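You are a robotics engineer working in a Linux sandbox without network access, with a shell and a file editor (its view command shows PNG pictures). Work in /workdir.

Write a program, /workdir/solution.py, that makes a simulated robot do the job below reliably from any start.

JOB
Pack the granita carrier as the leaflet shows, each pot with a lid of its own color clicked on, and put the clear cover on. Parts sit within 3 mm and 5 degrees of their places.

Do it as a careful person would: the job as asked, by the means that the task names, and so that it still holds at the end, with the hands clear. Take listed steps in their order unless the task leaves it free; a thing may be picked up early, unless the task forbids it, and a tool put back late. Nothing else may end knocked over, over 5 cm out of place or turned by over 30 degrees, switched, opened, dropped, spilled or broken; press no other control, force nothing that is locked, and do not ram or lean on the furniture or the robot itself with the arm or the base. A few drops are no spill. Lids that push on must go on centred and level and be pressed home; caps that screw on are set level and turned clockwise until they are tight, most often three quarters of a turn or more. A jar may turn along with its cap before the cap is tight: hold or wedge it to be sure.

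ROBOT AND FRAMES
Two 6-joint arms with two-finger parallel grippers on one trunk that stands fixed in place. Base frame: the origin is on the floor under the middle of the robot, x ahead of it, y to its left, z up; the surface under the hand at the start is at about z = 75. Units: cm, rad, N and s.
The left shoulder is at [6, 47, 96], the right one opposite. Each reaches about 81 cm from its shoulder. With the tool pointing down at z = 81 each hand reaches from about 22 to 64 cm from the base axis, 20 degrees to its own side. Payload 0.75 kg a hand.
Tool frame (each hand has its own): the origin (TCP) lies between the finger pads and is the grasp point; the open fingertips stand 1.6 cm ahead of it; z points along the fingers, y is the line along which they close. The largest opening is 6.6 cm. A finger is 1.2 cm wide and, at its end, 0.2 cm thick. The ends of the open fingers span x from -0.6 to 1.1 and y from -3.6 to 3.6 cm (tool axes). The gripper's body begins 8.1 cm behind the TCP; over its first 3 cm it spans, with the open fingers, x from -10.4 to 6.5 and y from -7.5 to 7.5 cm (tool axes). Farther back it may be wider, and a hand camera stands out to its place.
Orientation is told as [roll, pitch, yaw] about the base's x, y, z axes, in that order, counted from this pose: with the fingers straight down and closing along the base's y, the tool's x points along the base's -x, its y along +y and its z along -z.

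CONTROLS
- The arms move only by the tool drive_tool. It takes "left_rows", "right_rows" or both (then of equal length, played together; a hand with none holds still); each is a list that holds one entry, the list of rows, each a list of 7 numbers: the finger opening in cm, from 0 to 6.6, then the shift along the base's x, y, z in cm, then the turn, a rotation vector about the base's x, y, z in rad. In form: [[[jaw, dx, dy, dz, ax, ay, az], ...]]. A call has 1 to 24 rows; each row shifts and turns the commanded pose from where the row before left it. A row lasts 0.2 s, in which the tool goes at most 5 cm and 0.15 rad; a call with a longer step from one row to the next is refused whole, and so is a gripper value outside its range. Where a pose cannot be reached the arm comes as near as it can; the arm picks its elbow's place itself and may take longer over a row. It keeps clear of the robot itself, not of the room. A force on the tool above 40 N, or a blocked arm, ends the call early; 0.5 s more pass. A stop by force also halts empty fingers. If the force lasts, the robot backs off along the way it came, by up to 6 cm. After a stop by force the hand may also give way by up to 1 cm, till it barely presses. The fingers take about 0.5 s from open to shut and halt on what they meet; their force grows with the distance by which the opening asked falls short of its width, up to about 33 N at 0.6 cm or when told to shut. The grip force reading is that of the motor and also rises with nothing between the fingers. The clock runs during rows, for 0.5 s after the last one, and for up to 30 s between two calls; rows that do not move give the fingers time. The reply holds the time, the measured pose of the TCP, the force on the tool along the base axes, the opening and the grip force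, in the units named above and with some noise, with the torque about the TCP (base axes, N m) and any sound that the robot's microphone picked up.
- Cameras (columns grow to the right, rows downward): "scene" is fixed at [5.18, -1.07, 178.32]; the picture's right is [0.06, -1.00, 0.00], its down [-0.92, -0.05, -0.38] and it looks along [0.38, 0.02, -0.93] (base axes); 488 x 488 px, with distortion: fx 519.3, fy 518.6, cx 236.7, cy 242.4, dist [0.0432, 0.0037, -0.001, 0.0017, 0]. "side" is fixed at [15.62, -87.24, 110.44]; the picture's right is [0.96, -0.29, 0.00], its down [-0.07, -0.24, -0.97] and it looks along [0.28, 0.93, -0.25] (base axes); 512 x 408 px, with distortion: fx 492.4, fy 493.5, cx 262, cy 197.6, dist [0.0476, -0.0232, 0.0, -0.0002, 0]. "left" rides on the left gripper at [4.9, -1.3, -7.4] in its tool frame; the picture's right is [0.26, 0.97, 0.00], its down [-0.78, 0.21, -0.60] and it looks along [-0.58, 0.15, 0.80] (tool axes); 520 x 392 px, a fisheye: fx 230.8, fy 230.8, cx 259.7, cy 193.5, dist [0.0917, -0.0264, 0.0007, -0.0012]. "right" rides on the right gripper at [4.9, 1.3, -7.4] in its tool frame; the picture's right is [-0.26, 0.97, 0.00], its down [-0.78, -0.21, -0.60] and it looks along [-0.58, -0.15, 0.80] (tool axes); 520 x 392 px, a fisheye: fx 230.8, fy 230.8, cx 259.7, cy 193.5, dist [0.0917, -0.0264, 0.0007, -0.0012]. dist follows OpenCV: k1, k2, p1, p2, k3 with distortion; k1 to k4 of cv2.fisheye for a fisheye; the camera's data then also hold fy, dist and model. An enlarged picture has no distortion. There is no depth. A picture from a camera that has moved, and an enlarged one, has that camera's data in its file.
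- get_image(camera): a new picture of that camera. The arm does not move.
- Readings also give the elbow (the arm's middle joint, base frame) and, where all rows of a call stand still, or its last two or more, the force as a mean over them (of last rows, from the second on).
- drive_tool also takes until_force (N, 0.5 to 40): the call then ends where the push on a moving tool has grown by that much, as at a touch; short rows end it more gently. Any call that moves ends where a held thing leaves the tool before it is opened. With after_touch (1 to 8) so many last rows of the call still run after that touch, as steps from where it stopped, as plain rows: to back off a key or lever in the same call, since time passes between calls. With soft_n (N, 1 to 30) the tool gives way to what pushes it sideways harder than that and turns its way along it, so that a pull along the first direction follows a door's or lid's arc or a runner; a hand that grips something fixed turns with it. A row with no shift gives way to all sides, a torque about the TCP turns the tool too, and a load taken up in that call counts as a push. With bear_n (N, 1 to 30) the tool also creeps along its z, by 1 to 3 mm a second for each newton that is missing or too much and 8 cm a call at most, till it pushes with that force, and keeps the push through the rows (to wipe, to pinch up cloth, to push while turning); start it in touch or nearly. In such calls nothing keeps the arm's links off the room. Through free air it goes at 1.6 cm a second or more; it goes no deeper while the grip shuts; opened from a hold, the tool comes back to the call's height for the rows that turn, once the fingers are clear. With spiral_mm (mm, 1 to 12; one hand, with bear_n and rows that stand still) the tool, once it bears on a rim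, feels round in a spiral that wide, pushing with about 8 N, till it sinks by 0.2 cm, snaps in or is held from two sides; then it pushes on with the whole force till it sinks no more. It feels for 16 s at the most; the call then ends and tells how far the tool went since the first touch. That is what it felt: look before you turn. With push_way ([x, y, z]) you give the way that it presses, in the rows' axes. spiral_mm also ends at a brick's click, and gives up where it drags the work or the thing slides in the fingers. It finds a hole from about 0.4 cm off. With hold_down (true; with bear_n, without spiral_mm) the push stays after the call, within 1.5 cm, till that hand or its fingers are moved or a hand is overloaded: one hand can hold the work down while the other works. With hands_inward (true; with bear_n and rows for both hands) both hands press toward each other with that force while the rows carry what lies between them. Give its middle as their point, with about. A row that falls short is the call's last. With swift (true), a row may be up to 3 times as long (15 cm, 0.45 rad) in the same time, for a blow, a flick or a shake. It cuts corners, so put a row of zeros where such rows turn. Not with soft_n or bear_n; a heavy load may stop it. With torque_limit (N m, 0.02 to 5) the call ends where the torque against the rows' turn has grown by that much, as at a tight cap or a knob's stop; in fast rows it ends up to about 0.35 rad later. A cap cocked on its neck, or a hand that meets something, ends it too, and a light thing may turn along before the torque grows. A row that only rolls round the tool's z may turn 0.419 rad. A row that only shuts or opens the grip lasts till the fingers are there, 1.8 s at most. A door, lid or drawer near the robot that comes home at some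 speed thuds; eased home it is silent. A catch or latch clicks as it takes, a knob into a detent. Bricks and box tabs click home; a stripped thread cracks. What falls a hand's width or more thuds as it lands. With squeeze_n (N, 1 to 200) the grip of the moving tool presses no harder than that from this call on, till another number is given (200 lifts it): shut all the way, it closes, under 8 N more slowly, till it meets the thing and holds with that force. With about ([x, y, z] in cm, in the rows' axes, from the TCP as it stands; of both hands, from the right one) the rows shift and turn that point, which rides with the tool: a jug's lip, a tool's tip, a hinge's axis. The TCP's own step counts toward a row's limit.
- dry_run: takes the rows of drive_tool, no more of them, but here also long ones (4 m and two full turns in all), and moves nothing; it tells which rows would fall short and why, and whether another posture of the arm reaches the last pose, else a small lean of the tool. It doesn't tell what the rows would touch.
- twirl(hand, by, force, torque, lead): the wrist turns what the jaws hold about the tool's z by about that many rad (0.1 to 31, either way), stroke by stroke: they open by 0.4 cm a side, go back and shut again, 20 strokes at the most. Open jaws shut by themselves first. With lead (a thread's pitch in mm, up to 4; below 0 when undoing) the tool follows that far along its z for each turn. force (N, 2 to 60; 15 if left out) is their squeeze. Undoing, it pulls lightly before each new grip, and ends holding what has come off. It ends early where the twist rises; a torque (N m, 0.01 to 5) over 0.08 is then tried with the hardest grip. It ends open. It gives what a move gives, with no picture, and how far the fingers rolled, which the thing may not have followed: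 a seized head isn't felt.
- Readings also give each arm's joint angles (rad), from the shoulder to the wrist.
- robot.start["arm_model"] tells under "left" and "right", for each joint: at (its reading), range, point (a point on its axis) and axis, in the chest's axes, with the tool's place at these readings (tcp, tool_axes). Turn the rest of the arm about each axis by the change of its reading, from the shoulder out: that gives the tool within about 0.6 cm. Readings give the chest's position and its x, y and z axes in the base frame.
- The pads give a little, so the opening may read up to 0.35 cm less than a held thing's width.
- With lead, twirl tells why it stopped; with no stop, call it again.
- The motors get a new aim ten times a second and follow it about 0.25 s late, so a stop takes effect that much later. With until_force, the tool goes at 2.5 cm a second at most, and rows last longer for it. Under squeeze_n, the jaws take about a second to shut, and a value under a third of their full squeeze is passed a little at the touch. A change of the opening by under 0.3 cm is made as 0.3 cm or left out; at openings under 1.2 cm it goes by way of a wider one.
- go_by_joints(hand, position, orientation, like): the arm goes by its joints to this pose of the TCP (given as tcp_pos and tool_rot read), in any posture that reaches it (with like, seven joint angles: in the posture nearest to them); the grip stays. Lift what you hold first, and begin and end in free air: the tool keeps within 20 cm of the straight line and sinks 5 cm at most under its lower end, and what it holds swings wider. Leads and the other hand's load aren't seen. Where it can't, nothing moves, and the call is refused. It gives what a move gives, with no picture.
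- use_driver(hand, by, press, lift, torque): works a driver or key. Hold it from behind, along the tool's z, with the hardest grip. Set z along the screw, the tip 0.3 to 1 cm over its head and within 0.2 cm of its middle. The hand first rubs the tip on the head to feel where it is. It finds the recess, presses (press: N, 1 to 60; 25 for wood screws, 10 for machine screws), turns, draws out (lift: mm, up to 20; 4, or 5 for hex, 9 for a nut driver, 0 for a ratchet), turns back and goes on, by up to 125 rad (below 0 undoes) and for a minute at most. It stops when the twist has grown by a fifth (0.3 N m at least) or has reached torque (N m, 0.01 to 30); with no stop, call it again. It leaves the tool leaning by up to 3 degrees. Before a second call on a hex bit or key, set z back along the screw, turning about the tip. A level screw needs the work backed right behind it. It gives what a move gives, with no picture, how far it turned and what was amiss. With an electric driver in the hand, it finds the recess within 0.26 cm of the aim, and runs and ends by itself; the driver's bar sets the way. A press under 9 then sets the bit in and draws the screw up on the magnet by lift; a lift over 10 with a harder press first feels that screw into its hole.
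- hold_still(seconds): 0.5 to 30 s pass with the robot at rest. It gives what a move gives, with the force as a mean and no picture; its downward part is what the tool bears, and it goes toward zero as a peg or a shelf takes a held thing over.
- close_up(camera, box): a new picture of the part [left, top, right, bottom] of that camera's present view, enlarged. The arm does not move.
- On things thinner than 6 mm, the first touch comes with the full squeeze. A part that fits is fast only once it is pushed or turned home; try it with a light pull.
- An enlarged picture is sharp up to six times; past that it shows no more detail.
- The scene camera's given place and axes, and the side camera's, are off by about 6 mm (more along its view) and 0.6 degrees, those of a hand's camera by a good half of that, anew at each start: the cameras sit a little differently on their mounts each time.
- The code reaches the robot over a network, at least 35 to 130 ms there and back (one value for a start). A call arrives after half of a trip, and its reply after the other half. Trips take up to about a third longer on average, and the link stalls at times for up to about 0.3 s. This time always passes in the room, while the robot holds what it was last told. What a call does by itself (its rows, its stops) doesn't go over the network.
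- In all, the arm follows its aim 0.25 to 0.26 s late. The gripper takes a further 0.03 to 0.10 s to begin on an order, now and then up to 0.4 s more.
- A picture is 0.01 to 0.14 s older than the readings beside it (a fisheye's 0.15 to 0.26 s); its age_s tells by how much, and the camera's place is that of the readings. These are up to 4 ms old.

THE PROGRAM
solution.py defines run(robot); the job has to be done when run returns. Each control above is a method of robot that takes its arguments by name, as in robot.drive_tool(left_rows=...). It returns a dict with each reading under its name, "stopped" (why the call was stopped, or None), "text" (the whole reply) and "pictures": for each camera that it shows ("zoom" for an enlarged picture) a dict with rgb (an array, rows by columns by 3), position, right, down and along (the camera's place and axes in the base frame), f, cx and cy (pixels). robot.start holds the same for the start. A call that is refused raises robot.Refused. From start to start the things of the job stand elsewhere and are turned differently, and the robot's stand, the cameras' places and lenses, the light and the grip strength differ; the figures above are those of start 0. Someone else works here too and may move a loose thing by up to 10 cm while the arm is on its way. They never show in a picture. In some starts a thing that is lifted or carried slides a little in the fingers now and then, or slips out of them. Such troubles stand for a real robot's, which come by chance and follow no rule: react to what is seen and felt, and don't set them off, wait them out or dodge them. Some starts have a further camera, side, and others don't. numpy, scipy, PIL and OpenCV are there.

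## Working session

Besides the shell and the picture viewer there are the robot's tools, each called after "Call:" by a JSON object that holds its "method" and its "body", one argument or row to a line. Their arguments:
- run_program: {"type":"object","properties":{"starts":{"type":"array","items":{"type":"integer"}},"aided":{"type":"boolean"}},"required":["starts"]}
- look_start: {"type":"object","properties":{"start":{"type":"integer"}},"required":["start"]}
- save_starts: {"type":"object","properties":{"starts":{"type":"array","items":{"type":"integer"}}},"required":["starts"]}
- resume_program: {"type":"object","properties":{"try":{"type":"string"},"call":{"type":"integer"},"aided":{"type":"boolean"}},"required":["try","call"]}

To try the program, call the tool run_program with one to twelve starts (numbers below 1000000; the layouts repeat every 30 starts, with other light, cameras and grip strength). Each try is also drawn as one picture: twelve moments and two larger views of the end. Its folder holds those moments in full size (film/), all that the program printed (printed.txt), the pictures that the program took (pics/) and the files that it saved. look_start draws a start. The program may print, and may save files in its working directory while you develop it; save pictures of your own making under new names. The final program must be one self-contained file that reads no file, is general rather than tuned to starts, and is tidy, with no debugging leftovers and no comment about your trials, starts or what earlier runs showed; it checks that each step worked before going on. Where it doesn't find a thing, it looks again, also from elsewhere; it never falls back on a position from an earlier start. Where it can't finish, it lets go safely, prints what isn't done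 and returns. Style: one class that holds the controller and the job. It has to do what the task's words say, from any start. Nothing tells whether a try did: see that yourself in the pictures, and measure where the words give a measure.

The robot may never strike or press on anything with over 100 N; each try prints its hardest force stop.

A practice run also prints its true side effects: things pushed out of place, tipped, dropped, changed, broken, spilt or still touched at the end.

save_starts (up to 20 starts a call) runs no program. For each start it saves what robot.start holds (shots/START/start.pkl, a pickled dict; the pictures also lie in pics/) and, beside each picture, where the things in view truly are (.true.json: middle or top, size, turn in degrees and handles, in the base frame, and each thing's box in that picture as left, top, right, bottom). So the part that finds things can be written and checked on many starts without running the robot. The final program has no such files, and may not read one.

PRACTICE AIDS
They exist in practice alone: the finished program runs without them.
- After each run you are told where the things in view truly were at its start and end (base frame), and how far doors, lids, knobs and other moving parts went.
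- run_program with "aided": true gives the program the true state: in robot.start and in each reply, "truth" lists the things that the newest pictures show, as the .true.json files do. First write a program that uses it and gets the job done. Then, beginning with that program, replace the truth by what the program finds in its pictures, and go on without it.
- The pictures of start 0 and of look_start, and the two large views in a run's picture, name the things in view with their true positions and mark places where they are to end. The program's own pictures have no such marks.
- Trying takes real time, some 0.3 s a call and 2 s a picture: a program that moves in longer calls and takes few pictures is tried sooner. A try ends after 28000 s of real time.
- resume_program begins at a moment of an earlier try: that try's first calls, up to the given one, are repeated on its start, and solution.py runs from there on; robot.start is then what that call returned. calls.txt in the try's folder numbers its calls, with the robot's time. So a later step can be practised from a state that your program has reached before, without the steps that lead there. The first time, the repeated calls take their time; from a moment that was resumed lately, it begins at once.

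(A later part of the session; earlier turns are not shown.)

```bash
cd /workdir && cat src/c_things.py src/d_vision.py
```

```text
# ----------------------------------------------------------------------------
# The things of the job. Each has its origin in the middle of its foot, x along its length.
# The carrier's y points to its spoon pocket.
# ----------------------------------------------------------------------------

FLOOR, RIM, LEDGE, LID_SEAT = 1.0, 4.2, 3.2, 4.6
CELLS = [(x, y) for y in (1.9, -4.1) for x in (-6.0, 0.0, 6.0)]
RACK_SLOTS = (("long divider", 0, 0), ("short divider", -6.65, -4.84), ("short divider", 6.65, -4.84))
LEAFLET_LEAN = pose(turn=(60 * DEG, 0, 0))
PANEL, PANEL_SCALE = np.array([10.2, 5.4]), 0.41
SIGNS = (-1, 1)
STOCK = {("carrier", None): 1, ("leaflet", None): 1, ("rack", None): 1, ("freezer pack", None): 2, ("cover", None): 1,
         ("spoon packet", None): 1, **{(name, colour): 2 for colour in FLAVOURS for name in ("pot", "lid")}}


def carrier_shape():
    parts = [block("blue", (-11.2, 11.2), (-6.9, 6.9), (0, FLOOR)),
             block("white", (-11.2, 11.2), (4.7, 5.1), (FLOOR, 4.0), (0, 0.05, 0))]
    for s in SIGNS:
        for x, y, heights in ((12.2, 7.85, (0, RIM)), (12.7, 8.4, (2.7, LEDGE))):
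            end = ((11.2, y), (x - 0.6, y), (x - 0.18, y - 0.18), (x, y - 0.6))
            parts.append(solid("blue", [(s * a, t * b, z) for t in SIGNS for z in heights for a, b in end]))
            parts.append(block("blue", (-11.2, 11.2), (s * 6.9, s * y), heights))
        parts.append(block("white", (s * 8.8, s * 9.2), (-6.9, 4.7), (FLOOR, 4.0), (0.05, 0, 0)))
        corner = ((11.2, FLOOR), (11.2, 4.0), (6.18, FLOOR), (6.18, 3.8), (6.38, 4.0))
        parts.append(solid("white", [(s * x, y, z) for y in (5.1, 6.9) for x, z in corner]))
        for t in SIGNS:
            rib = t * np.array([0.26, 0.6])
            parts.append(block("white", (s * 8.8, s * 8.3), rib - 1.1, (FLOOR, 3.8), (0, 0.1, 0)))
            parts += [block("white", rib + 3 * s, ys, (FLOOR, 3.8), (0.1, 0, 0)) for ys in ((4.2, 4.7), (-6.9, -6.4))]
    return parts


def rack_shape():
    parts = [block("wood", (-13.45, 13.45), (-6.25, 1.4), (0, 1.2), (0, 0, 0.6))]
    for name, x, y in RACK_SLOTS:
        reach = 9.4 if name == "long divider" else 6.4
        parts += [block("wood", (x - reach, x + reach), (y + s * 0.28, y + s * 0.65), (1.2, 1.95)) for s in SIGNS]
    return parts


def divider_shape(spans, whole, notched):
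    return ([block("grey", (spans[0][0], spans[-1][1]), (-0.2, 0.2), whole)]
            + [block("grey", span, (-0.2, 0.2), notched) for span in spans])


def pot_shape(colour):
    levels = ((colour, 0, 2.97), ("white", 2.97, 3.76), (colour, 3.76, 5.4))
    return [turned(paint, *[(2.11 + 0.24 * z / 5.4, z) for z in heights]) for paint, *heights in levels]


def handle_shape():
    return ([rounded("blue", (-4.48, 4.48), (-0.68, 0.68), (7.2, 8.6), 0.3)]
            + [rounded("blue", (s * 3.2, s * 4.42), (-0.61, 0.61), (5.8, 7.7), 0.18) for s in SIGNS])


def on_leaflet(x, y, lift=0.0):
    """The point of the leaflet at which its picture from above shows a place in the carrier."""
    return apply(LEAFLET_LEAN, (*(PANEL + PANEL_SCALE * np.array([x, y])), lift))


def leaflet_shape():
    board = solid("white", apply(LEAFLET_LEAN, list(itertools.product((-21.2, 21.2), (0, 30), (-0.3, 0)))), 1.0)
    return [board, solid("blue", [on_leaflet(*corner) for corner in itertools.product((-12.7, 12.7), (-8.4, 8.4), (0, 0.01))])]


@functools.cache
def kind(name, colour=None):
    """Shape, collision hull and grip data of a kind of thing.

    period: the turn after which it looks the same (0 if round); width: what the fingers close on;
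    tips: height down to which the fingers reach; spots: where along its length they may take it;
    squeeze: N; give: by how much they open beyond its width.
    """
    def made(shape, hull=None, period=np.pi, **grip):
        hull = hull or [solid("table", np.vstack([part.vertices for part in shape]))]
        return dict(name=name, colour=colour, shape=shape, hull=hull, period=period,
                    height=bounds(hull)[1][2], points=skin(hull, 1.0), **grip)

    if name == "carrier":
        return made(carrier_shape(), carrier_shape(), 2 * np.pi, paint="blue")
    if name == "rack":
        return made(rack_shape(), rack_shape(), 2 * np.pi, paint="wood")
    if name == "full rack":
        dividers = [solid("grey", part.vertices + (x, y, 1.2)) for one, x, y in RACK_SLOTS for part in kind(one)["shape"]]
        return made(rack_shape() + dividers, None, 2 * np.pi, paint="wood")
    if name == "leaflet":
        return made(leaflet_shape(), leaflet_shape()[:1], 2 * np.pi, paint="blue")
    if name == "long divider":
        shape = divider_shape(((-8.75, -3.28), (-2.72, 2.72), (3.28, 8.75)), (0, 1.6), (1.6, 3.2))
        return made(shape, paint="grey", width=0.4, tips=1.5, spots=(0, 1.5, 4.7, 6.2), squeeze=33, give=2.0)
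    if name == "short divider":
        shape = divider_shape(((-5.75, -0.27), (0.27, 5.75)), (1.6, 3.2), (0, 1.6))
        return made(shape, paint="grey", width=0.4, tips=1.7, spots=(-2.6, 1.8, 2.6, 3.4), squeeze=33, give=2.0)
    if name == "freezer pack":
        shape = [rounded("teal", (-5.58, 5.58), (-0.89, 0.89), (0, 6.2), 0.28)]
        hull = [block("teal", (-5.6, 5.6), (-0.9, 0.9), (0, 6.2))]
        return made(shape, hull, paint="teal", width=1.8, tips=4.1, spots=(0, 1.5, 3), squeeze=33, give=2.0)
    if name == "spoon packet":
        shape = [block("wood", (-6, 6), (-0.8, 0.8), (0, 5.6))]
        return made(shape, paint="wood", width=1.6, tips=3.9, spots=(0, 1.5, 3, 4.5), squeeze=15, give=2.0)
    if name == "pot":
        return made(pot_shape(colour), period=0, paint=colour, width=4.6, tips=3.9, spots=(0,), squeeze=15, give=2.0)
    if name == "lid":
        shape = [turned(colour, (2.67, 0), (2.67, 1.25), (2.1, 1.7))]
        return made(shape, period=0, paint=colour, width=5.35, tips=0.3, spots=(0,), squeeze=15, give=1.25)
    hull = [block("table", (-12.65, 12.65), (-8.3, 8.3), (0, 5.8)), block("blue", (-4.5, 4.5), (-0.7, 0.7), (5.8, 8.6))]
    return made(handle_shape(), hull, paint="blue", width=1.4, tips=7.1, spots=(0, 1, 2), squeeze=33, give=2.4)


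def make_thing(name, colour=None, T=np.eye(4), parent=None):
    return frame(T.copy(), parent, relayed=False, packed=False, **kind(name, colour))


def mark(thing):
    """The corners, in the base frame, of what is coloured in a thing."""
    low, high = bounds([part for part in thing.shape if PAINTS[part.paint] == thing.paint])
    return apply(world(thing), list(itertools.product(*zip(low, high))))


def label(thing):
    return f"{thing.colour} {thing.name}" if thing.colour else thing.name


# ----------------------------------------------------------------------------
# The gripper, in the tool's frame, and the arm
# ----------------------------------------------------------------------------

PAD = np.array([0.35, 0, 1.3])
HAND_LENGTH, UPPER_ARM, FOREARM = 19.98, np.array([5.955, 0, 30.0]), 30.0
JOINT_AXES = (2, 1, 1, 2, 1, 2)
JOINT_LOW = np.array([-3.05, -1.81, 0.2, -3.05, -1.83, -3.05])
JOINT_HIGH = np.array([3.05, 1.22, 3.1, 3.05, 2.2, 3.05])


@functools.cache
def finger_tip(s):
    section = ((1.6, (-0.15, 0.86), (0, 0.1)), (-4.6, (-2.35, 2.1), (0.6, 2.85)))
    return [solid("black", [(x, s * y, z) for z, xs, ys in section for x in xs for y in ys], 0.12)]


@functools.cache
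def finger_root(s):
    bulge = [(1.7 + 1.3 * np.cos(a), s * y, -4.9 + 1.6 * np.sin(a))
             for a in np.arange(8) * np.pi / 4 for y in (0.45, 3.1)]
    return [solid("black", bulge), block("black", (-2.7, 1.9), (s * 0.4, s * 3.2), (-8.1, -4.5))]


@functools.cache
def hand_body():
    return [block("black", (-2.3, 2.1), (-7.6, 7.6), (-10.8, -8.0)),
            block("black", (-12, -3), (-2.4, 2.4), (-14.2, -9.8)),
            block("black", (-3.3, 3.3), (-3.3, 3.3), (-23, -10.8))]


@functools.cache
def hand_points(opening):
    """Points on the fingers, on the gripper's body and on its camera."""
    camera = block("black", (4.6, 6.7), (-2.4, 2.4), (-9.4, -7.4))
    points = [skin(hand_body(), 2.4), skin([camera], 1.3)]
    for s in SIGNS:
        fine, coarse = skin(finger_tip(s), 0.4), skin(finger_tip(s) + finger_root(s), 1.3)
        points.append(np.r_[fine[fine[:, 2] > -1.0], coarse[coarse[:, 2] <= -1.0]] + (0, s * opening / 2, 0))
    return np.vstack(points)


@functools.cache
def limb(length):
    return [block("black", (-3.2, 3.2), (-3.6, 3.6), (-3, length + 3))]


def links(shoulder, q):
    """Poses of the six joints and of the tool."""
    origins = (shoulder, (0, 0, 0), UPPER_ARM, (0, 0, FOREARM), (0, 0, 0), (0, 0, 0))
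    steps = [pose(origin, np.eye(3)[axis] * angle) for origin, axis, angle in zip(origins, JOINT_AXES, q)]
    return list(itertools.accumulate(steps + [pose((0, 0, HAND_LENGTH))], np.matmul))


def forward(shoulder, q):
    return links(shoulder, q)[-1]


def jacobian(shoulder, q):
    *joints, tool = links(shoulder, q)
    axes = np.array([T[:3, axis] for T, axis in zip(joints, JOINT_AXES)])
    return np.c_[np.cross(axes, [tool[:3, 3] - T[:3, 3] for T in joints]), axes].T


def wrist_of(T):
    return T[..., :3, 3] - HAND_LENGTH * T[..., :3, 2]


def joints_for(shoulder, T):
    """Joint angles, with the elbow up and the wrist bent down, for one tool pose or a stack of them."""
    x, y, z = np.moveaxis(wrist_of(T) - shoulder, -1, 0)
    upper, crank = norm(UPPER_ARM), np.arctan2(UPPER_ARM[0], UPPER_ARM[2])
    bend = np.arccos(np.clip((x * x + y * y + z * z - upper ** 2 - FOREARM ** 2) / (2 * upper * FOREARM), -1, 1))
    waist = np.arctan2(y, x)
    pitch = np.arctan2(np.hypot(x, y), z) - np.arctan2(FOREARM * np.sin(bend), upper + FOREARM * np.cos(bend))
    forearm = Rotation.from_euler("ZY", np.c_[waist.ravel(), (pitch + bend).ravel()])
    M = forearm.inv().as_matrix().reshape(T[..., :3, :3].shape) @ T[..., :3, :3]
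    return np.stack([waist, pitch - crank, bend + crank, np.arctan2(M[..., 1, 2], M[..., 0, 2]),
                     np.arccos(np.clip(M[..., 2, 2], -1, 1)), np.arctan2(M[..., 2, 1], -M[..., 2, 0])], -1)


def leaning(heading, lean):
    """The tool with level jaws, its fingers leaning from straight down toward a heading."""
    return pose(turn=(0, 0, heading)) @ pose(turn=(0, np.pi - lean, 0))

# ----------------------------------------------------------------------------
# Cameras, and fitting the outlines of shapes to their pictures
# ----------------------------------------------------------------------------

def camera_pose(picture):
    T = np.eye(4)
    T[:3, :3] = Rotation.from_matrix(np.c_[picture["right"], picture["down"], picture["along"]]).as_matrix()
    T[:3, 3] = picture["position"]
    return T


def make_view(picture, camera):
    rgb = picture["rgb"].astype(np.float32)
    return Record(camera=camera, rgb=rgb, size=np.array(rgb.shape[1::-1]), dist=picture.get("dist"),
                  focal=np.array([picture["f"], picture.get("fy", picture["f"])]),
                  centre=np.array([picture["cx"], picture["cy"]]), fisheye=picture.get("model") == "fisheye",
                  tint=None, hues=None, only=None)


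def fisheye_radius(k, angle):
    return angle * np.polyval([k[3], k[2], k[1], k[0], 1], angle ** 2)


def distorted(k, xy):
    x, y = xy[..., 0], xy[..., 1]
    r2 = np.minimum(x * x + y * y, 1.0)
    gain = np.polyval([k[4], k[1], k[0], 1], r2)
    return np.stack([x * gain + 2 * k[2] * x * y + k[3] * (r2 + 2 * x * x),
                     y * gain + 2 * k[3] * x * y + k[2] * (r2 + 2 * y * y)], -1)


def project(view, points):
    """Pixels of points that are given in the camera's frame."""
    if view.fisheye:
        r = np.maximum(norm(points[..., :2]), 1e-9)
        angle = np.minimum(np.arctan2(r, points[..., 2]), 1.6)
        xy = points[..., :2] * (fisheye_radius(view.dist, angle) / r)[..., None]
    else:
        xy = points[..., :2] / np.maximum(points[..., 2:], 1e-3)
        if view.dist is not None:
            xy = distorted(view.dist, xy)
    return xy * view.focal + view.centre


def pixels(view, points):
    return project(view, apply(inverse(world(view.camera)), points))


def sight(view, uv):
    """Unit rays, in the base frame, through pixels."""
    xy = (uv - view.centre) / view.focal
    if view.fisheye:
        r, table = np.maximum(norm(xy), 1e-9), np.linspace(0, 1.6, 400)
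        angle = np.interp(r, fisheye_radius(view.dist, table), table)
        rays = np.c_[xy * (np.sin(angle) / r)[:, None], np.cos(angle)]
    else:
        ideal = xy
        for _ in range(0 if view.dist is None else 4):
            ideal = ideal + xy - distorted(view.dist, ideal)
        rays = np.c_[ideal, np.ones(len(xy))]
    return rays / norm(rays)[:, None] @ world(view.camera)[:3, :3].T


def in_picture(view, uv, margin=3):
    inside = ((uv > margin) & (uv < view.size - 1 - margin)).all(-1)
    return inside & (norm((uv - view.centre) / view.focal) < 1.12) if view.fisheye else inside


def outline(view, thing, things):
    """The visible outline points of a thing, with the change of colour that is expected across each."""
    T, eye = world(thing), world(view.camera)[:3, 3]
    local_eye = apply(inverse(T), eye)
    rows = []
    for part in thing.shape:
        facing = np.einsum("nki,ni->nk", part.faces, local_eye - part.points) > 0
        rim = facing[:, 0] != facing[:, 1]
        rows.append(np.c_[part.points[rim], part.tangents[rim], part.faces[rim].sum(1), np.full(rim.sum(), part.paint)])
    rows = np.vstack(rows)
    rows = rows[in_picture(view, pixels(view, apply(T, rows[:, :3])))]
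    uv, along, out = (pixels(view, apply(T, rows[:, :3] + step)) for step in (0, 0.01 * rows[:, 3:6], 0.01 * rows[:, 6:9]))
    normal = (along - uv)[:, ::-1] * [1, -1]
    normal *= (np.sign(((out - uv) * normal).sum(1)) / np.maximum(norm(normal), 1e-9))[:, None]
    reach = norm(apply(T, rows[:, :3]) - eye)
    probes = np.vstack([uv + offset * normal for offset in (-2.0, -0.3, 0.3, 2.5)])
    depth, paint, owner = (a.reshape(4, -1) for a in cast(things, eye, sight(view, probes)))
    own = [t is thing for t in things].index(True)
    keep = ((owner[1] == own) & (paint[0] == rows[:, 9]) & (paint[1] == rows[:, 9]) & (paint[2] == paint[3])
            & (depth[1] > reach - 0.6) & (depth[2] > reach - 0.15))
    change = LOG_PAINT[paint[2]] - LOG_PAINT[paint[1]]
    change -= 0.6 * change.mean(1, keepdims=True)
    keep &= norm(change) > 0.2
    return rows[keep, :3], uv[keep], normal[keep], change[keep]


def trace(view, thing, things, reach, most=500):
    """For outline points of a thing: the best three edges that the picture has across each."""
    found = outline(view, thing, things)
    chosen = np.linspace(0, len(found[0]) - 1, min(most, len(found[0]))).astype(int)
    points, uv, normal, change = (a[chosen] for a in found)
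    if not len(points):
        return None
    steps = np.arange(-reach - 3, reach + 3.01, 0.5)
    grid = uv[:, None] + steps[:, None] * normal[:, None]
    side = (normal[:, ::-1] * [1, -1])[:, None]
    colours = sum(cv2.remap(view.rgb, (grid + k * side).astype(np.float32), None, cv2.INTER_LINEAR,
                            borderMode=cv2.BORDER_REPLICATE) for k in (-1, 0, 1)) / 3
    slope = 2 * gaussian_filter1d(colours, 1.6, axis=1, order=1)
    log_slope = slope / (gaussian_filter1d(colours, 4.0, axis=1) + 12)
    log_slope -= 0.6 * log_slope.mean(2, keepdims=True)
    size = norm(change)[:, None]
    response = np.einsum("nkc,nc->nk", log_slope, change) / size
    likeness = np.clip(response / (norm(log_slope) + 1e-6), 0, 1)
    quality = np.clip(response / size / 0.14, 0, 1) * likeness ** 3
    strength = norm(gaussian_filter1d(colours ** 2, 1.6, axis=1, order=1)) * (response > 0) * likeness
    left, mid, right = strength[:, :-2], strength[:, 1:-1], strength[:, 2:]
    peak = (mid > left) & (mid >= right) & in_picture(view, grid[:, 1:-1], 1) & (abs(steps[1:-1]) <= reach + 1)
    score = np.where(peak & (quality[:, 1:-1] > 0.2), quality[:, 1:-1], 0)
    offset = steps[1:-1] + 0.25 * (left - right) / np.minimum(left - 2 * mid + right, -1e-6)
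    best = np.argsort(-score * (1 - 0.3 * abs(steps[1:-1]) / reach), axis=1)[:, :3]
    score, offset = np.take_along_axis(score, best, 1), np.take_along_axis(offset, best, 1)
    distance = norm(apply(world(thing), points).mean(0) - world(view.camera)[:3, 3])
    return Record(view=view, thing=thing, points=points, normal=normal, score=score,
                  near=max(1.2, 0.06 * view.focal[0] / distance),
                  across=(uv * normal).sum(1)[:, None] + np.where(score > 0, offset, 0))


def misfit(edges, free):
    """Distances (px) from outline points to their edges, and the derivatives by the free frames."""
    view, T = edges.view, world(edges.thing)
    eye = world(view.camera)
    points = apply(T, edges.points)
    local = apply(inverse(eye), points)
    level = (project(view, local + 0.002 * np.r_[np.zeros((1, 3)), np.eye(3)][:, None]) * edges.normal).sum(2)
    gradient = (level[1:] - level[0]).T / 0.002 @ eye[:3, :3].T
    J = np.zeros((len(points), 6 * len(free)))
    for k, (node, _) in enumerate(free):
        sign = among(node, chain(edges.thing)) - among(node, chain(view.camera))
        if sign:
            N = world(node)
            moment = np.cross(points - N[:3, 3], gradient)
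            J[:, 6 * k:6 * k + 6] = sign * np.c_[gradient @ N[:3, :3], moment @ N[:3, :3]]
    return edges.across - level[0][:, None], J


def fit(views, targets, things, free, reaches=(12, 5, 3)):
    """Moves the free frames, each within its spread, till the targets' outlines lie on the pictures' edges.

    Returns the information matrix of the frames and, per target, how much of its outline was found.
    """
    origins = [node.T.copy() for node, _ in free]
    prior = np.diag(np.concatenate([1 / np.maximum(sigma, 1e-5) ** 2 for _, sigma in free]))
    for reach in reaches:
        traces = [edges for view in views for thing in targets
                  if among(thing, view.only or things) and (edges := trace(view, thing, view.only or things, reach))]
        for width in np.geomspace(0.6 * reach, max(0.2 * reach, 0.7), 5):
            H = prior.copy()
            g = prior @ np.concatenate([twist(inverse(node.T) @ T) for (node, _), T in zip(free, origins)])
            for edges in traces:
                error, J = misfit(edges, free)
                belief = edges.score * np.exp(-0.5 * (error / width) ** 2)
                belief /= belief.sum(1, keepdims=True) + 0.15
                weight = 1 / (1.0 + 0.5 * width ** 2)
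                H += weight * J.T @ (J * belief.sum(1)[:, None])
                g += weight * J.T @ (belief * error).sum(1)
            step = np.linalg.solve(H, g).reshape(-1, 6)
            for (node, _), move in zip(free, step):
                node.T = node.T @ pose(move[:3], move[3:])
    tally = np.zeros((len(targets), 2))
    for edges in traces:
        close = (abs(misfit(edges, free)[0]) < edges.near) & (edges.score > 0)
        tally[[t is edges.thing for t in targets].index(True)] += close.any(1).sum(), len(close)
    return Record(information=H, found=tally[:, 0], share=tally[:, 0] / np.maximum(tally[:, 1], 1), traces=traces)
```

```bash
cd /workdir && cat src/e_search.py src/f_paths.py src/g_control.py
```

```text
# ----------------------------------------------------------------------------
# Finding things by their colours
# ----------------------------------------------------------------------------

GRID = 0.4
AREA = np.stack(np.meshgrid(np.arange(16, 96, GRID), np.arange(-62, 56, GRID), indexing="ij"), -1)


def chroma(logs):
    return (logs[..., 0] - logs[..., 2]) / 2 ** 0.5 + 1j * (logs @ [-1, 2, -1]) / 6 ** 0.5


def table_tint(view):
    """The colour that the grey table has in a picture: the commonest bright and nearly neutral one."""
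    spots = AREA[25:130:2, 50:235:2].reshape(-1, 2)
    uv = pixels(view, np.c_[spots, np.full(len(spots), TABLE)])
    colours = view.rgb[tuple(uv[in_picture(view, uv)].round().astype(int).T[::-1])]
    if len(colours) < 50:
        return np.array(PAINT["table"], float)
    colours = colours[colours.sum(1) >= np.percentile(colours.sum(1), 40)]
    tints = chroma(np.log(colours + 12))
    samples = tints[::len(tints) // 60 + 1]
    alike = abs(tints - samples[:, None]) < 0.05
    return np.median(colours[alike[np.argmax(alike.sum(1) * np.maximum(0.45 - abs(samples), 0.01))]], 0)


def hues(view):
    """Per pixel the paint whose hue it has, or 0 where it is white, grey or black."""
    if view.hues is None:
        balanced = cv2.GaussianBlur(view.rgb, (0, 0), 0.7) * PAINT["table"] / view.tint
        tint = chroma(np.log(balanced + 12))
        nearest = abs(np.angle(tint[..., None] / chroma(LOG_PAINT[FIRST_HUE:]))).argmin(2)
        view.hues = np.where(abs(tint) > 0.19, nearest + FIRST_HUE, 0)
    return view.hues


def footprint(corners, yaw):
    """A matched filter: what lies inside the outline counts, and what lies just round it counts against."""
    size = int(norm(corners).max() / GRID) + 5
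    inside = np.zeros((2 * size + 1,) * 2, np.uint8)
    turned_corners = corners @ pose(turn=(0, 0, yaw))[:2, :2].T / GRID + size
    cv2.fillConvexPoly(inside, cv2.convexHull((16 * turned_corners[:, ::-1]).round().astype(np.int32)), 1, shift=4)
    around = cv2.dilate(inside, disc(1.3)) - inside
    return (inside / inside.sum() - 0.7 * around / around.sum()).astype(np.float32)


def disc(radius):
    return cv2.getStructuringElement(cv2.MORPH_ELLIPSE, (2 * int(radius / GRID) + 1,) * 2)


def guesses(view, thing, others, most, rest=np.eye(4)):
    """Poses on the table, likeliest first, at which the picture has the thing's colour in about its outline."""
    printed = thing.name == "leaflet"
    corners = apply(rest, np.vstack([part.vertices for part in thing.shape if PAINTS[part.paint] == thing.paint]))
    middle = (corners.min(0) + corners.max(0)) / 2
    mask = hues(view) > 0 if printed else hues(view) == PAINTS.index(thing.paint)
    expected = cast(others, world(view.camera)[:3, 3], sight(view, np.c_[columns, rows].astype(float)))[1]
    mask[rows, columns] = expected != hues(view)[rows, columns]
    levels = middle[2] + np.ptp(corners[:, 2]) * np.array([0] if printed else [-0.2, 0.5])
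    maps = [pixels(view, np.dstack([AREA, np.full(AREA.shape[:2], TABLE + z)])).astype(np.float32) for z in levels]
    seen = np.mean([cv2.remap(mask.astype(np.float32), uv, None, cv2.INTER_LINEAR) for uv in maps], 0)
    if thing.name != "carrier":
        expanse = cv2.blur(seen, (int(15 / GRID),) * 2) > 0.8
        seen[cv2.dilate(expanse.astype(np.uint8), disc(9)) > 0] *= 0.3 if thing.paint == "wood" or printed else 1
    if printed:
        yaws = np.arange(-130, -49, 10) * DEG
    else:
        yaws = np.zeros(1) if thing.period == 0 and tilt_of(rest) < 0.1 else np.arange(0, 180, 7.5) * DEG
    scores = np.array([cv2.filter2D(seen, -1, footprint((corners - middle)[:, :2], yaw)) for yaw in yaws])
    best, found = scores.max(0), []
    while len(found) < most and best.max() > 0.2:
        i, j = np.unravel_index(best.argmax(), best.shape)
        for half_turn in (0, np.pi) if thing.period > np.pi and not printed else (0,):
            found.append(planar(*AREA[i, j], TABLE, yaws[scores[:, i, j].argmax()] + half_turn)
                         @ pose((-middle[0], -middle[1], 0)) @ rest)
        best[norm(AREA - AREA[i, j]) < 0.5 * np.ptp(corners[:, :2], axis=0).max()] = 0
    return found


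def judge(view, thing, things):
    """How well the picture's colours bear a thing out.

    match: the share of its visible colour that is right; spill: the share of its surround that has its colour
    for no other reason; visible: the share of it that is in view.
    """
    eye, (low, high) = world(view.camera)[:3, 3], bounds([part for part in thing.shape if part.paint >= FIRST_HUE])
    uv = pixels(view, apply(world(thing), list(itertools.product(*zip(low - 0.8, high + 0.8)))))
    first, last = np.maximum(uv.min(0), -view.size / 2), np.minimum(uv.max(0), 1.5 * view.size)
    step = max(np.sqrt(np.prod(np.maximum(last - first, 1)) / 3000), 0.7)
    grid = np.stack(np.meshgrid(*[np.arange(a, max(b, a + 1), step) for a, b in zip(first, last)]), -1)
    uv = grid.reshape(-1, 2)
    rays = sight(view, uv)
    depth, own, _ = cast([thing], eye, rays)
    behind, without, _ = cast([other for other in things if other is not thing], eye, rays)
    inside = in_picture(view, uv)
    seen = hues(view)[tuple(np.where(inside[:, None], uv, 0).round().astype(int).T[::-1])]
    coloured = own >= FIRST_HUE
    near = cv2.dilate(coloured.reshape(grid.shape[:2]).astype(np.uint8), np.ones((7, 7), np.uint8)).ravel() > 0
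    shown = coloured & inside & (depth < behind)
    around = near & ~coloured & inside & (without != PAINTS.index(thing.paint))
    return Record(match=(seen == own)[shown].sum() / max(shown.sum(), 1),
                  spill=(seen == PAINTS.index(thing.paint))[around].sum() / max(around.sum(), 1),
                  visible=shown.sum() / max(coloured.sum(), 1))


def read_layout(view, leaflet):
    """The colours that the leaflet's picture from above shows in the carrier's cells."""
    layout = []
    for x, y in CELLS:
        spots = [on_leaflet(x + dx, y + dy) for dx, dy in itertools.product((-1.2, 0, 1.2), repeat=2)]
        uv = np.clip(pixels(view, apply(world(leaflet), spots)), 0, view.size - 1).round().astype(int)
        layout.append(PAINTS[np.bincount(hues(view)[uv[:, 1], uv[:, 0]]).argmax()])
    return layout


# ----------------------------------------------------------------------------
# Paths
# ----------------------------------------------------------------------------

FRICTION_PLAY = np.array([3.2, 14, 7, 2.8, 3, 3]) / 1000
SAG = np.array([0, -19, -6, 0, -2, 0]) / 1000
LEVER = np.array([1, 1, 1, 10, 10, 10])
FINE_LEVER = np.array([1, 1, 1, 7, 7, 7])


# Views of the carrier for calibration: turn from the shoulder's bearing, lean, distance back, height
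LOOKOUTS = ((0, 15, 14, 19), (0, 0, 17, 12), (-45, 10, 11, 15), (-35, 35, 12, 12), (0, 35, 10, 11),
            (40, 30, 10, 11), (45, 10, 14, 14))
FULL_REACH = 59.4


def within_reach(shoulder, T, reach=57.5):
    """The tool pose, drawn level toward the shoulder as far as is needed to reach it."""
    away = wrist_of(T) - shoulder
    excess = max(norm(away[:2]) - np.sqrt(max(reach ** 2 - away[2] ** 2, 0)), 0)
    return pose(np.r_[-excess * away[:2] / norm(away[:2]), 0]) @ T


def half_way(shoulder, A, B, detour):
    """A pose between two others, nearer to the shoulder, in which the wrist is not rolled."""
    wrist = (wrist_of(A) + wrist_of(B)) / 2
    bearing = np.arctan2(*(wrist - shoulder)[1::-1])
    T = pose(turn=(0, 0, bearing - yaw_of(A @ pose(turn=(0, 0, np.pi / 2))) + np.pi / 2)) @ A
    T[:3, 3] = wrist - detour * np.array([np.cos(bearing), np.sin(bearing), 0]) + HAND_LENGTH * T[:3, 2]
    return T


def sweep(waypoints, pitch):
    """Tool poses along a path on which the wrist goes straight from each waypoint to the next."""
    poses = [waypoints[0]]
    for A, B in zip(waypoints, waypoints[1:]):
        shift, turn = wrist_of(B) - wrist_of(A), gap(A, B)[3:]
        count = int(max(norm(B[:3, 3] - A[:3, 3]) / pitch, norm(turn) / (0.035 * pitch))) + 1
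        for share in np.arange(1, count + 1) / count:
            T = pose(turn=share * turn) @ A
            T[:3, 3] = wrist_of(A) + share * shift + HAND_LENGTH * T[:3, 2]
            poses.append(T)
    return np.array(poses)


def grips_of(thing):
    """The ways to hold a thing: tool poses in its frame, leaning along its length, and what each costs."""
    grips, costs = [], []
    for lean, spot in itertools.product(np.arange(0, 61, 7.5) * DEG, thing.spots):
        T = pose((-spot, 0, 0)) @ leaning(0, lean) @ pose(-PAD)
        grips.append(raised(T, thing.tips - apply(T, finger_tip(1)[0].vertices)[:, 2].min()))
        costs.append(0.5 * (lean / (45 * DEG)) ** 2 + 0.2 * (spot / 6) ** 2)
    return np.array(grips), np.array(costs)


def turns_of(thing):
    """The turns about its own axis that leave a thing as it looks."""
    return np.array([pose(turn=(0, 0, yaw)) for yaw in np.arange(0, 2 * np.pi - 1e-6, thing.period or 10 * DEG)])


def posture_cost(arm, tools, lift):
    """How awkward tool poses, and a straight lift from them, are for an arm; infinite where it can't do them."""
    q = joints_for(arm.shoulder, tools) - arm.offsets
    away = wrist_of(tools) - arm.shoulder
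    stretch = np.maximum(norm(away), norm(away + (0, 0, lift)))
    cost = (np.maximum(stretch - 52, 0) / 7) ** 2 + 0.05 * (q[..., 3] ** 2 + q[..., 5] ** 2) + 3 * np.maximum(0.6 - q[..., 4], 0)
    able = (stretch < FULL_REACH) & (q > JOINT_LOW).all(-1) & (q < JOINT_HIGH).all(-1) & (q[..., 4] > 0.25)
    return np.where(able, cost, np.inf)


def hold_costs(arm, thing, T, opening, lift, obstacles):
    """For each grip of a thing at pose T: the least cost over the thing's turns, and the turn that has it."""
    tools = (T @ turns_of(thing))[None] @ grips_of(thing)[0][:, None]
    cost = posture_cost(arm, tools, lift)
    able = np.isfinite(cost)
    if able.any() and obstacles:
        room = clearance(tools[able], hand_points(opening), obstacles, 1.2)
        room = np.minimum(room, clearance(raised(tools[able], 3), hand_points(opening)[::2], obstacles, 1.2))
        cost[able] += np.where(room > 0.15, 2 * (1 - room / 1.2) ** 2, np.inf)
    return cost.min(1), turns_of(thing)[cost.argmin(1)]


class Failed(Exception):
    """A step did not work out."""


class Packer:
    """Controls both arms and packs the carrier."""

    def __init__(self, robot):
        self.robot = robot
        self.arms = [self.make_arm("left", 1), self.make_arm("right", -1)]
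        self.scene = self.make_camera("scene")
        self.things = []
        self.carrier = None
        self.take_readings(robot.start)
        for arm in self.arms:
            arm.aim = forward(arm.shoulder, arm.q)

    # ------------------------------------------------------------------------
    # The arms
    # ------------------------------------------------------------------------

    def make_camera(self, name, tool=None):
        picture = self.robot.start["pictures"][name]
        camera = frame((inverse(tool.T) if tool else np.eye(4)) @ camera_pose(picture), tool, name=name, tint=None)
        camera.lens = make_view(picture, camera)
        return camera

    def make_arm(self, hand, side):
        tool = frame(self.read_pose(self.robot.start, hand), shape=hand_body())
        return Record(hand=hand, side=side, shoulder=np.array([6.0, 47.0 * side, 96.0]), tool=tool,
                      camera=self.make_camera(hand, tool), offsets=np.zeros(6), fix=np.eye(4), jaw=6.6, held=None, parked=False,
                      bias=SAG.copy(), sightings=[],
                      tips=[frame(np.eye(4), tool, shape=finger_tip(s)) for s in SIGNS],
                      roots=[frame(np.eye(4), tool, shape=finger_root(s)) for s in SIGNS],
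                      limbs=[frame(np.eye(4), shape=limb(30.0)) for _ in range(2)])

    @staticmethod
    def read_pose(reply, hand):
        T = pose(reply[hand + "_tcp_pos"])
        T[:3, :3] = Rotation.from_euler("xyz", reply[hand + "_tool_rot"]).as_matrix() @ np.diag([-1, 1, -1])
        return T

    def take_readings(self, reply):
        for arm in self.arms:
            arm.q = np.delete(reply[arm.hand + "_joint angles"], 2) * [-arm.side, 1, 1, -arm.side, 1, -arm.side]
            arm.width = min(reply[arm.hand + "_gripper_width"], 6.6)
            arm.force = np.array(reply[arm.hand + "_contact_force"])
            self.place_arm(arm, self.read_pose(reply, arm.hand))

    @staticmethod
    def place_arm(arm, reading):
        """Sets the arm's model from the tool pose that its motors tell."""
        for _ in range(2):
            J = jacobian(arm.shoulder, arm.q) * LEVER[:, None]
            error = gap(forward(arm.shoulder, arm.q), reading) * LEVER
            arm.q = arm.q + np.linalg.solve(J.T @ J + 0.5 * np.eye(6), J.T @ error)
        joints = links(arm.shoulder, arm.q + arm.offsets)
        arm.tool.T = arm.fix @ joints[-1] @ inverse(forward(arm.shoulder, arm.q)) @ reading
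        arm.limbs[0].T, arm.limbs[1].T = joints[1] @ pose(turn=(0, 0.2, 0)), joints[2]
        for s, tip, root in zip(SIGNS, arm.tips, arm.roots):
            tip.T = root.T = pose((0, s * arm.width / 2, 0))

    def drive(self, arm, poses, jaw=None, **options):
        """Sends the motors' aim through tool poses. Returns why it was stopped, or None."""
        arm.jaw = arm.jaw if jaw is None else float(jaw)
        rows = []
        for step in map(gap, [arm.aim, *poses], poses):
            count = int(max(norm(step[:3]) / 4.9, norm(step[3:]) / 0.147)) + 1
            rows += [[arm.jaw, *(step / count).tolist()]] * count
        for first in range(0, len(rows), 24):
            reply = self.robot.drive_tool(**{arm.hand + "_rows": [rows[first:first + 24]]}, **options)
            self.take_readings(reply)
            if reply["stopped"]:
                arm.aim = forward(arm.shoulder, arm.q + arm.bias)
                return reply["stopped"]
        arm.aim = poses[-1]
        return None

    @staticmethod
    def lag(arm):
        return joints_for(arm.shoulder, arm.aim) - arm.q

    def note_lag(self, arm, sense):
        """A joint rests anywhere within its friction's play round the bias, and at the edge if it has just moved."""
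        lag = self.lag(arm)
        arm.bias = np.where(sense, lag - sense * FRICTION_PLAY, np.clip(arm.bias, lag - FRICTION_PLAY, lag + FRICTION_PLAY))

    def move(self, arm, waypoints, speed=3.0, **options):
        """Moves the tool through poses, by at most so many cm a row, leading each joint by its lag."""
        path = joints_for(arm.shoulder, inverse(arm.fix) @ sweep([arm.tool.T, *waypoints], speed)) - arm.offsets
        start, slack, aims = arm.q, self.lag(arm) - arm.bias, []
        for previous, q in zip(path, path[1:]):
            slack = np.clip(slack + 30 * (q - previous), -FRICTION_PLAY, FRICTION_PLAY)
            aims.append(forward(arm.shoulder, q + arm.bias + slack))
        stopped = self.drive(arm, aims + aims[-1:], **options)
        if not stopped:
            recent = arm.q - start if len(path) < 4 else path[-1] - path[-3]
            self.note_lag(arm, np.where(abs(recent) > 0.003, np.sign(recent), 0))
        return stopped

    def nudge(self, arm, shift, point=PAD, **options):
        """Shifts a point of the tool a little. The aim is not turned, since the motors take turns in coarse steps."""
        J = jacobian(arm.shoulder, arm.q)
        lead = np.linalg.solve(J.T @ J + 1e-4 * np.eye(6), J[:3].T)
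        effect = J[:3] + np.cross(J[3:].T, arm.tool.T[:3, :3] @ point).T
        start, slack, step = arm.q, self.lag(arm) - arm.bias, np.zeros(3)
        for _ in range(60):
            pull = slack + lead @ step
            step += 0.6 * (shift - effect @ (pull - np.clip(pull, -FRICTION_PLAY, FRICTION_PLAY)))
        stopped = self.drive(arm, [pose(step) @ arm.aim] * 2, **options)
        if not stopped:
            moved = arm.q - start
            sense = np.where((abs(moved) > 0.25 * FRICTION_PLAY) & (moved * (lead @ step) > 0), np.sign(moved), 0)
            self.note_lag(arm, sense)
        return stopped

    def set_jaw(self, arm, opening, rows=2, **options):
        return self.drive(arm, [arm.aim] * rows, jaw=np.clip(opening, 0, 6.6), **options)

    def relax(self, arm):
        """Takes the push off whatever the hand touches."""
        self.drive(arm, [forward(arm.shoulder, arm.q + arm.bias)] * 2)

    def obstacles(self, *but):
        """The things that stand about, except some and what rides on those."""
        moving = [*but, *(arm.tool for arm in self.arms)]
        return [thing for thing in self.things if not any(among(node, moving) for node in chain(thing))]

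    def route(self, arm, goal):
        """Waypoints to a tool pose: up, across with room to spare, and down."""
        start, obstacles = arm.tool.T, self.obstacles()
        points = hand_points(round(arm.jaw, 1))
        if arm.held:
            points = np.r_[points, apply(arm.held.T, arm.held.points)]
        options = []
        for detour, rise in itertools.product((0, 8, 20), (0, 2, 4, 6, 9, 12, 16)):
            top = max(start[2, 3], goal[2, 3]) + rise
            across = [within_reach(arm.shoulder, raised(T, top - T[2, 3]), FULL_REACH - 0.3) for T in (start, goal)]
            if detour:
                across.insert(1, half_way(arm.shoulder, *across, detour))
            poses = sweep(across, 2.0)
            q = joints_for(arm.shoulder, poses) - arm.offsets
            if abs(np.diff(q, axis=0)).max() < 0.5 and (q > JOINT_LOW).all() and (q < JOINT_HIGH).all():
                lowest = (poses[:, 2, :3] @ points.T + poses[:, 2, 3:]).min() - TABLE
                options.append((min(clearance(poses, points, obstacles).min(), lowest), across))
                if options[-1][0] > 1.8:
                    break
        room, across = max(options, key=lambda option: option[0], default=(-1, None))
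        if room < 0.2:
            raise Failed("there is no free way for the arm")
        return [T for T, previous in zip(across + [goal], [start] + across) if norm(gap(previous, T) * LEVER) > 0.05] or [goal]

    def travel(self, arm, goal):
        for other in self.arms:
            if other is not arm and not other.parked:
                self.park(other)
        arm.parked = False
        if stopped := self.move(arm, self.route(arm, goal)):
            raise Failed(f"the {arm.hand} arm was stopped on its way: {stopped}")
        arm.tool.T, arm.fix = inverse(arm.fix) @ arm.tool.T, np.eye(4)

    def park(self, arm):
        """Takes an empty hand out to its side. Going there by the joints also tells the motors' aim exactly."""
        T = pose((24.0, 50.0 * arm.side, 108.0)) @ leaning(0, 0)
        if self.things:
            self.move(arm, self.route(arm, T), 4.5)
        try:
            self.take_readings(self.robot.go_by_joints(hand=arm.hand, position=T[:3, 3].tolist(), orientation=[0.0] * 3))
            arm.aim, arm.bias = T, SAG.copy()
            self.note_lag(arm, np.zeros(6))
        except self.robot.Refused:
            self.move(arm, [T])
        arm.parked = True
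```

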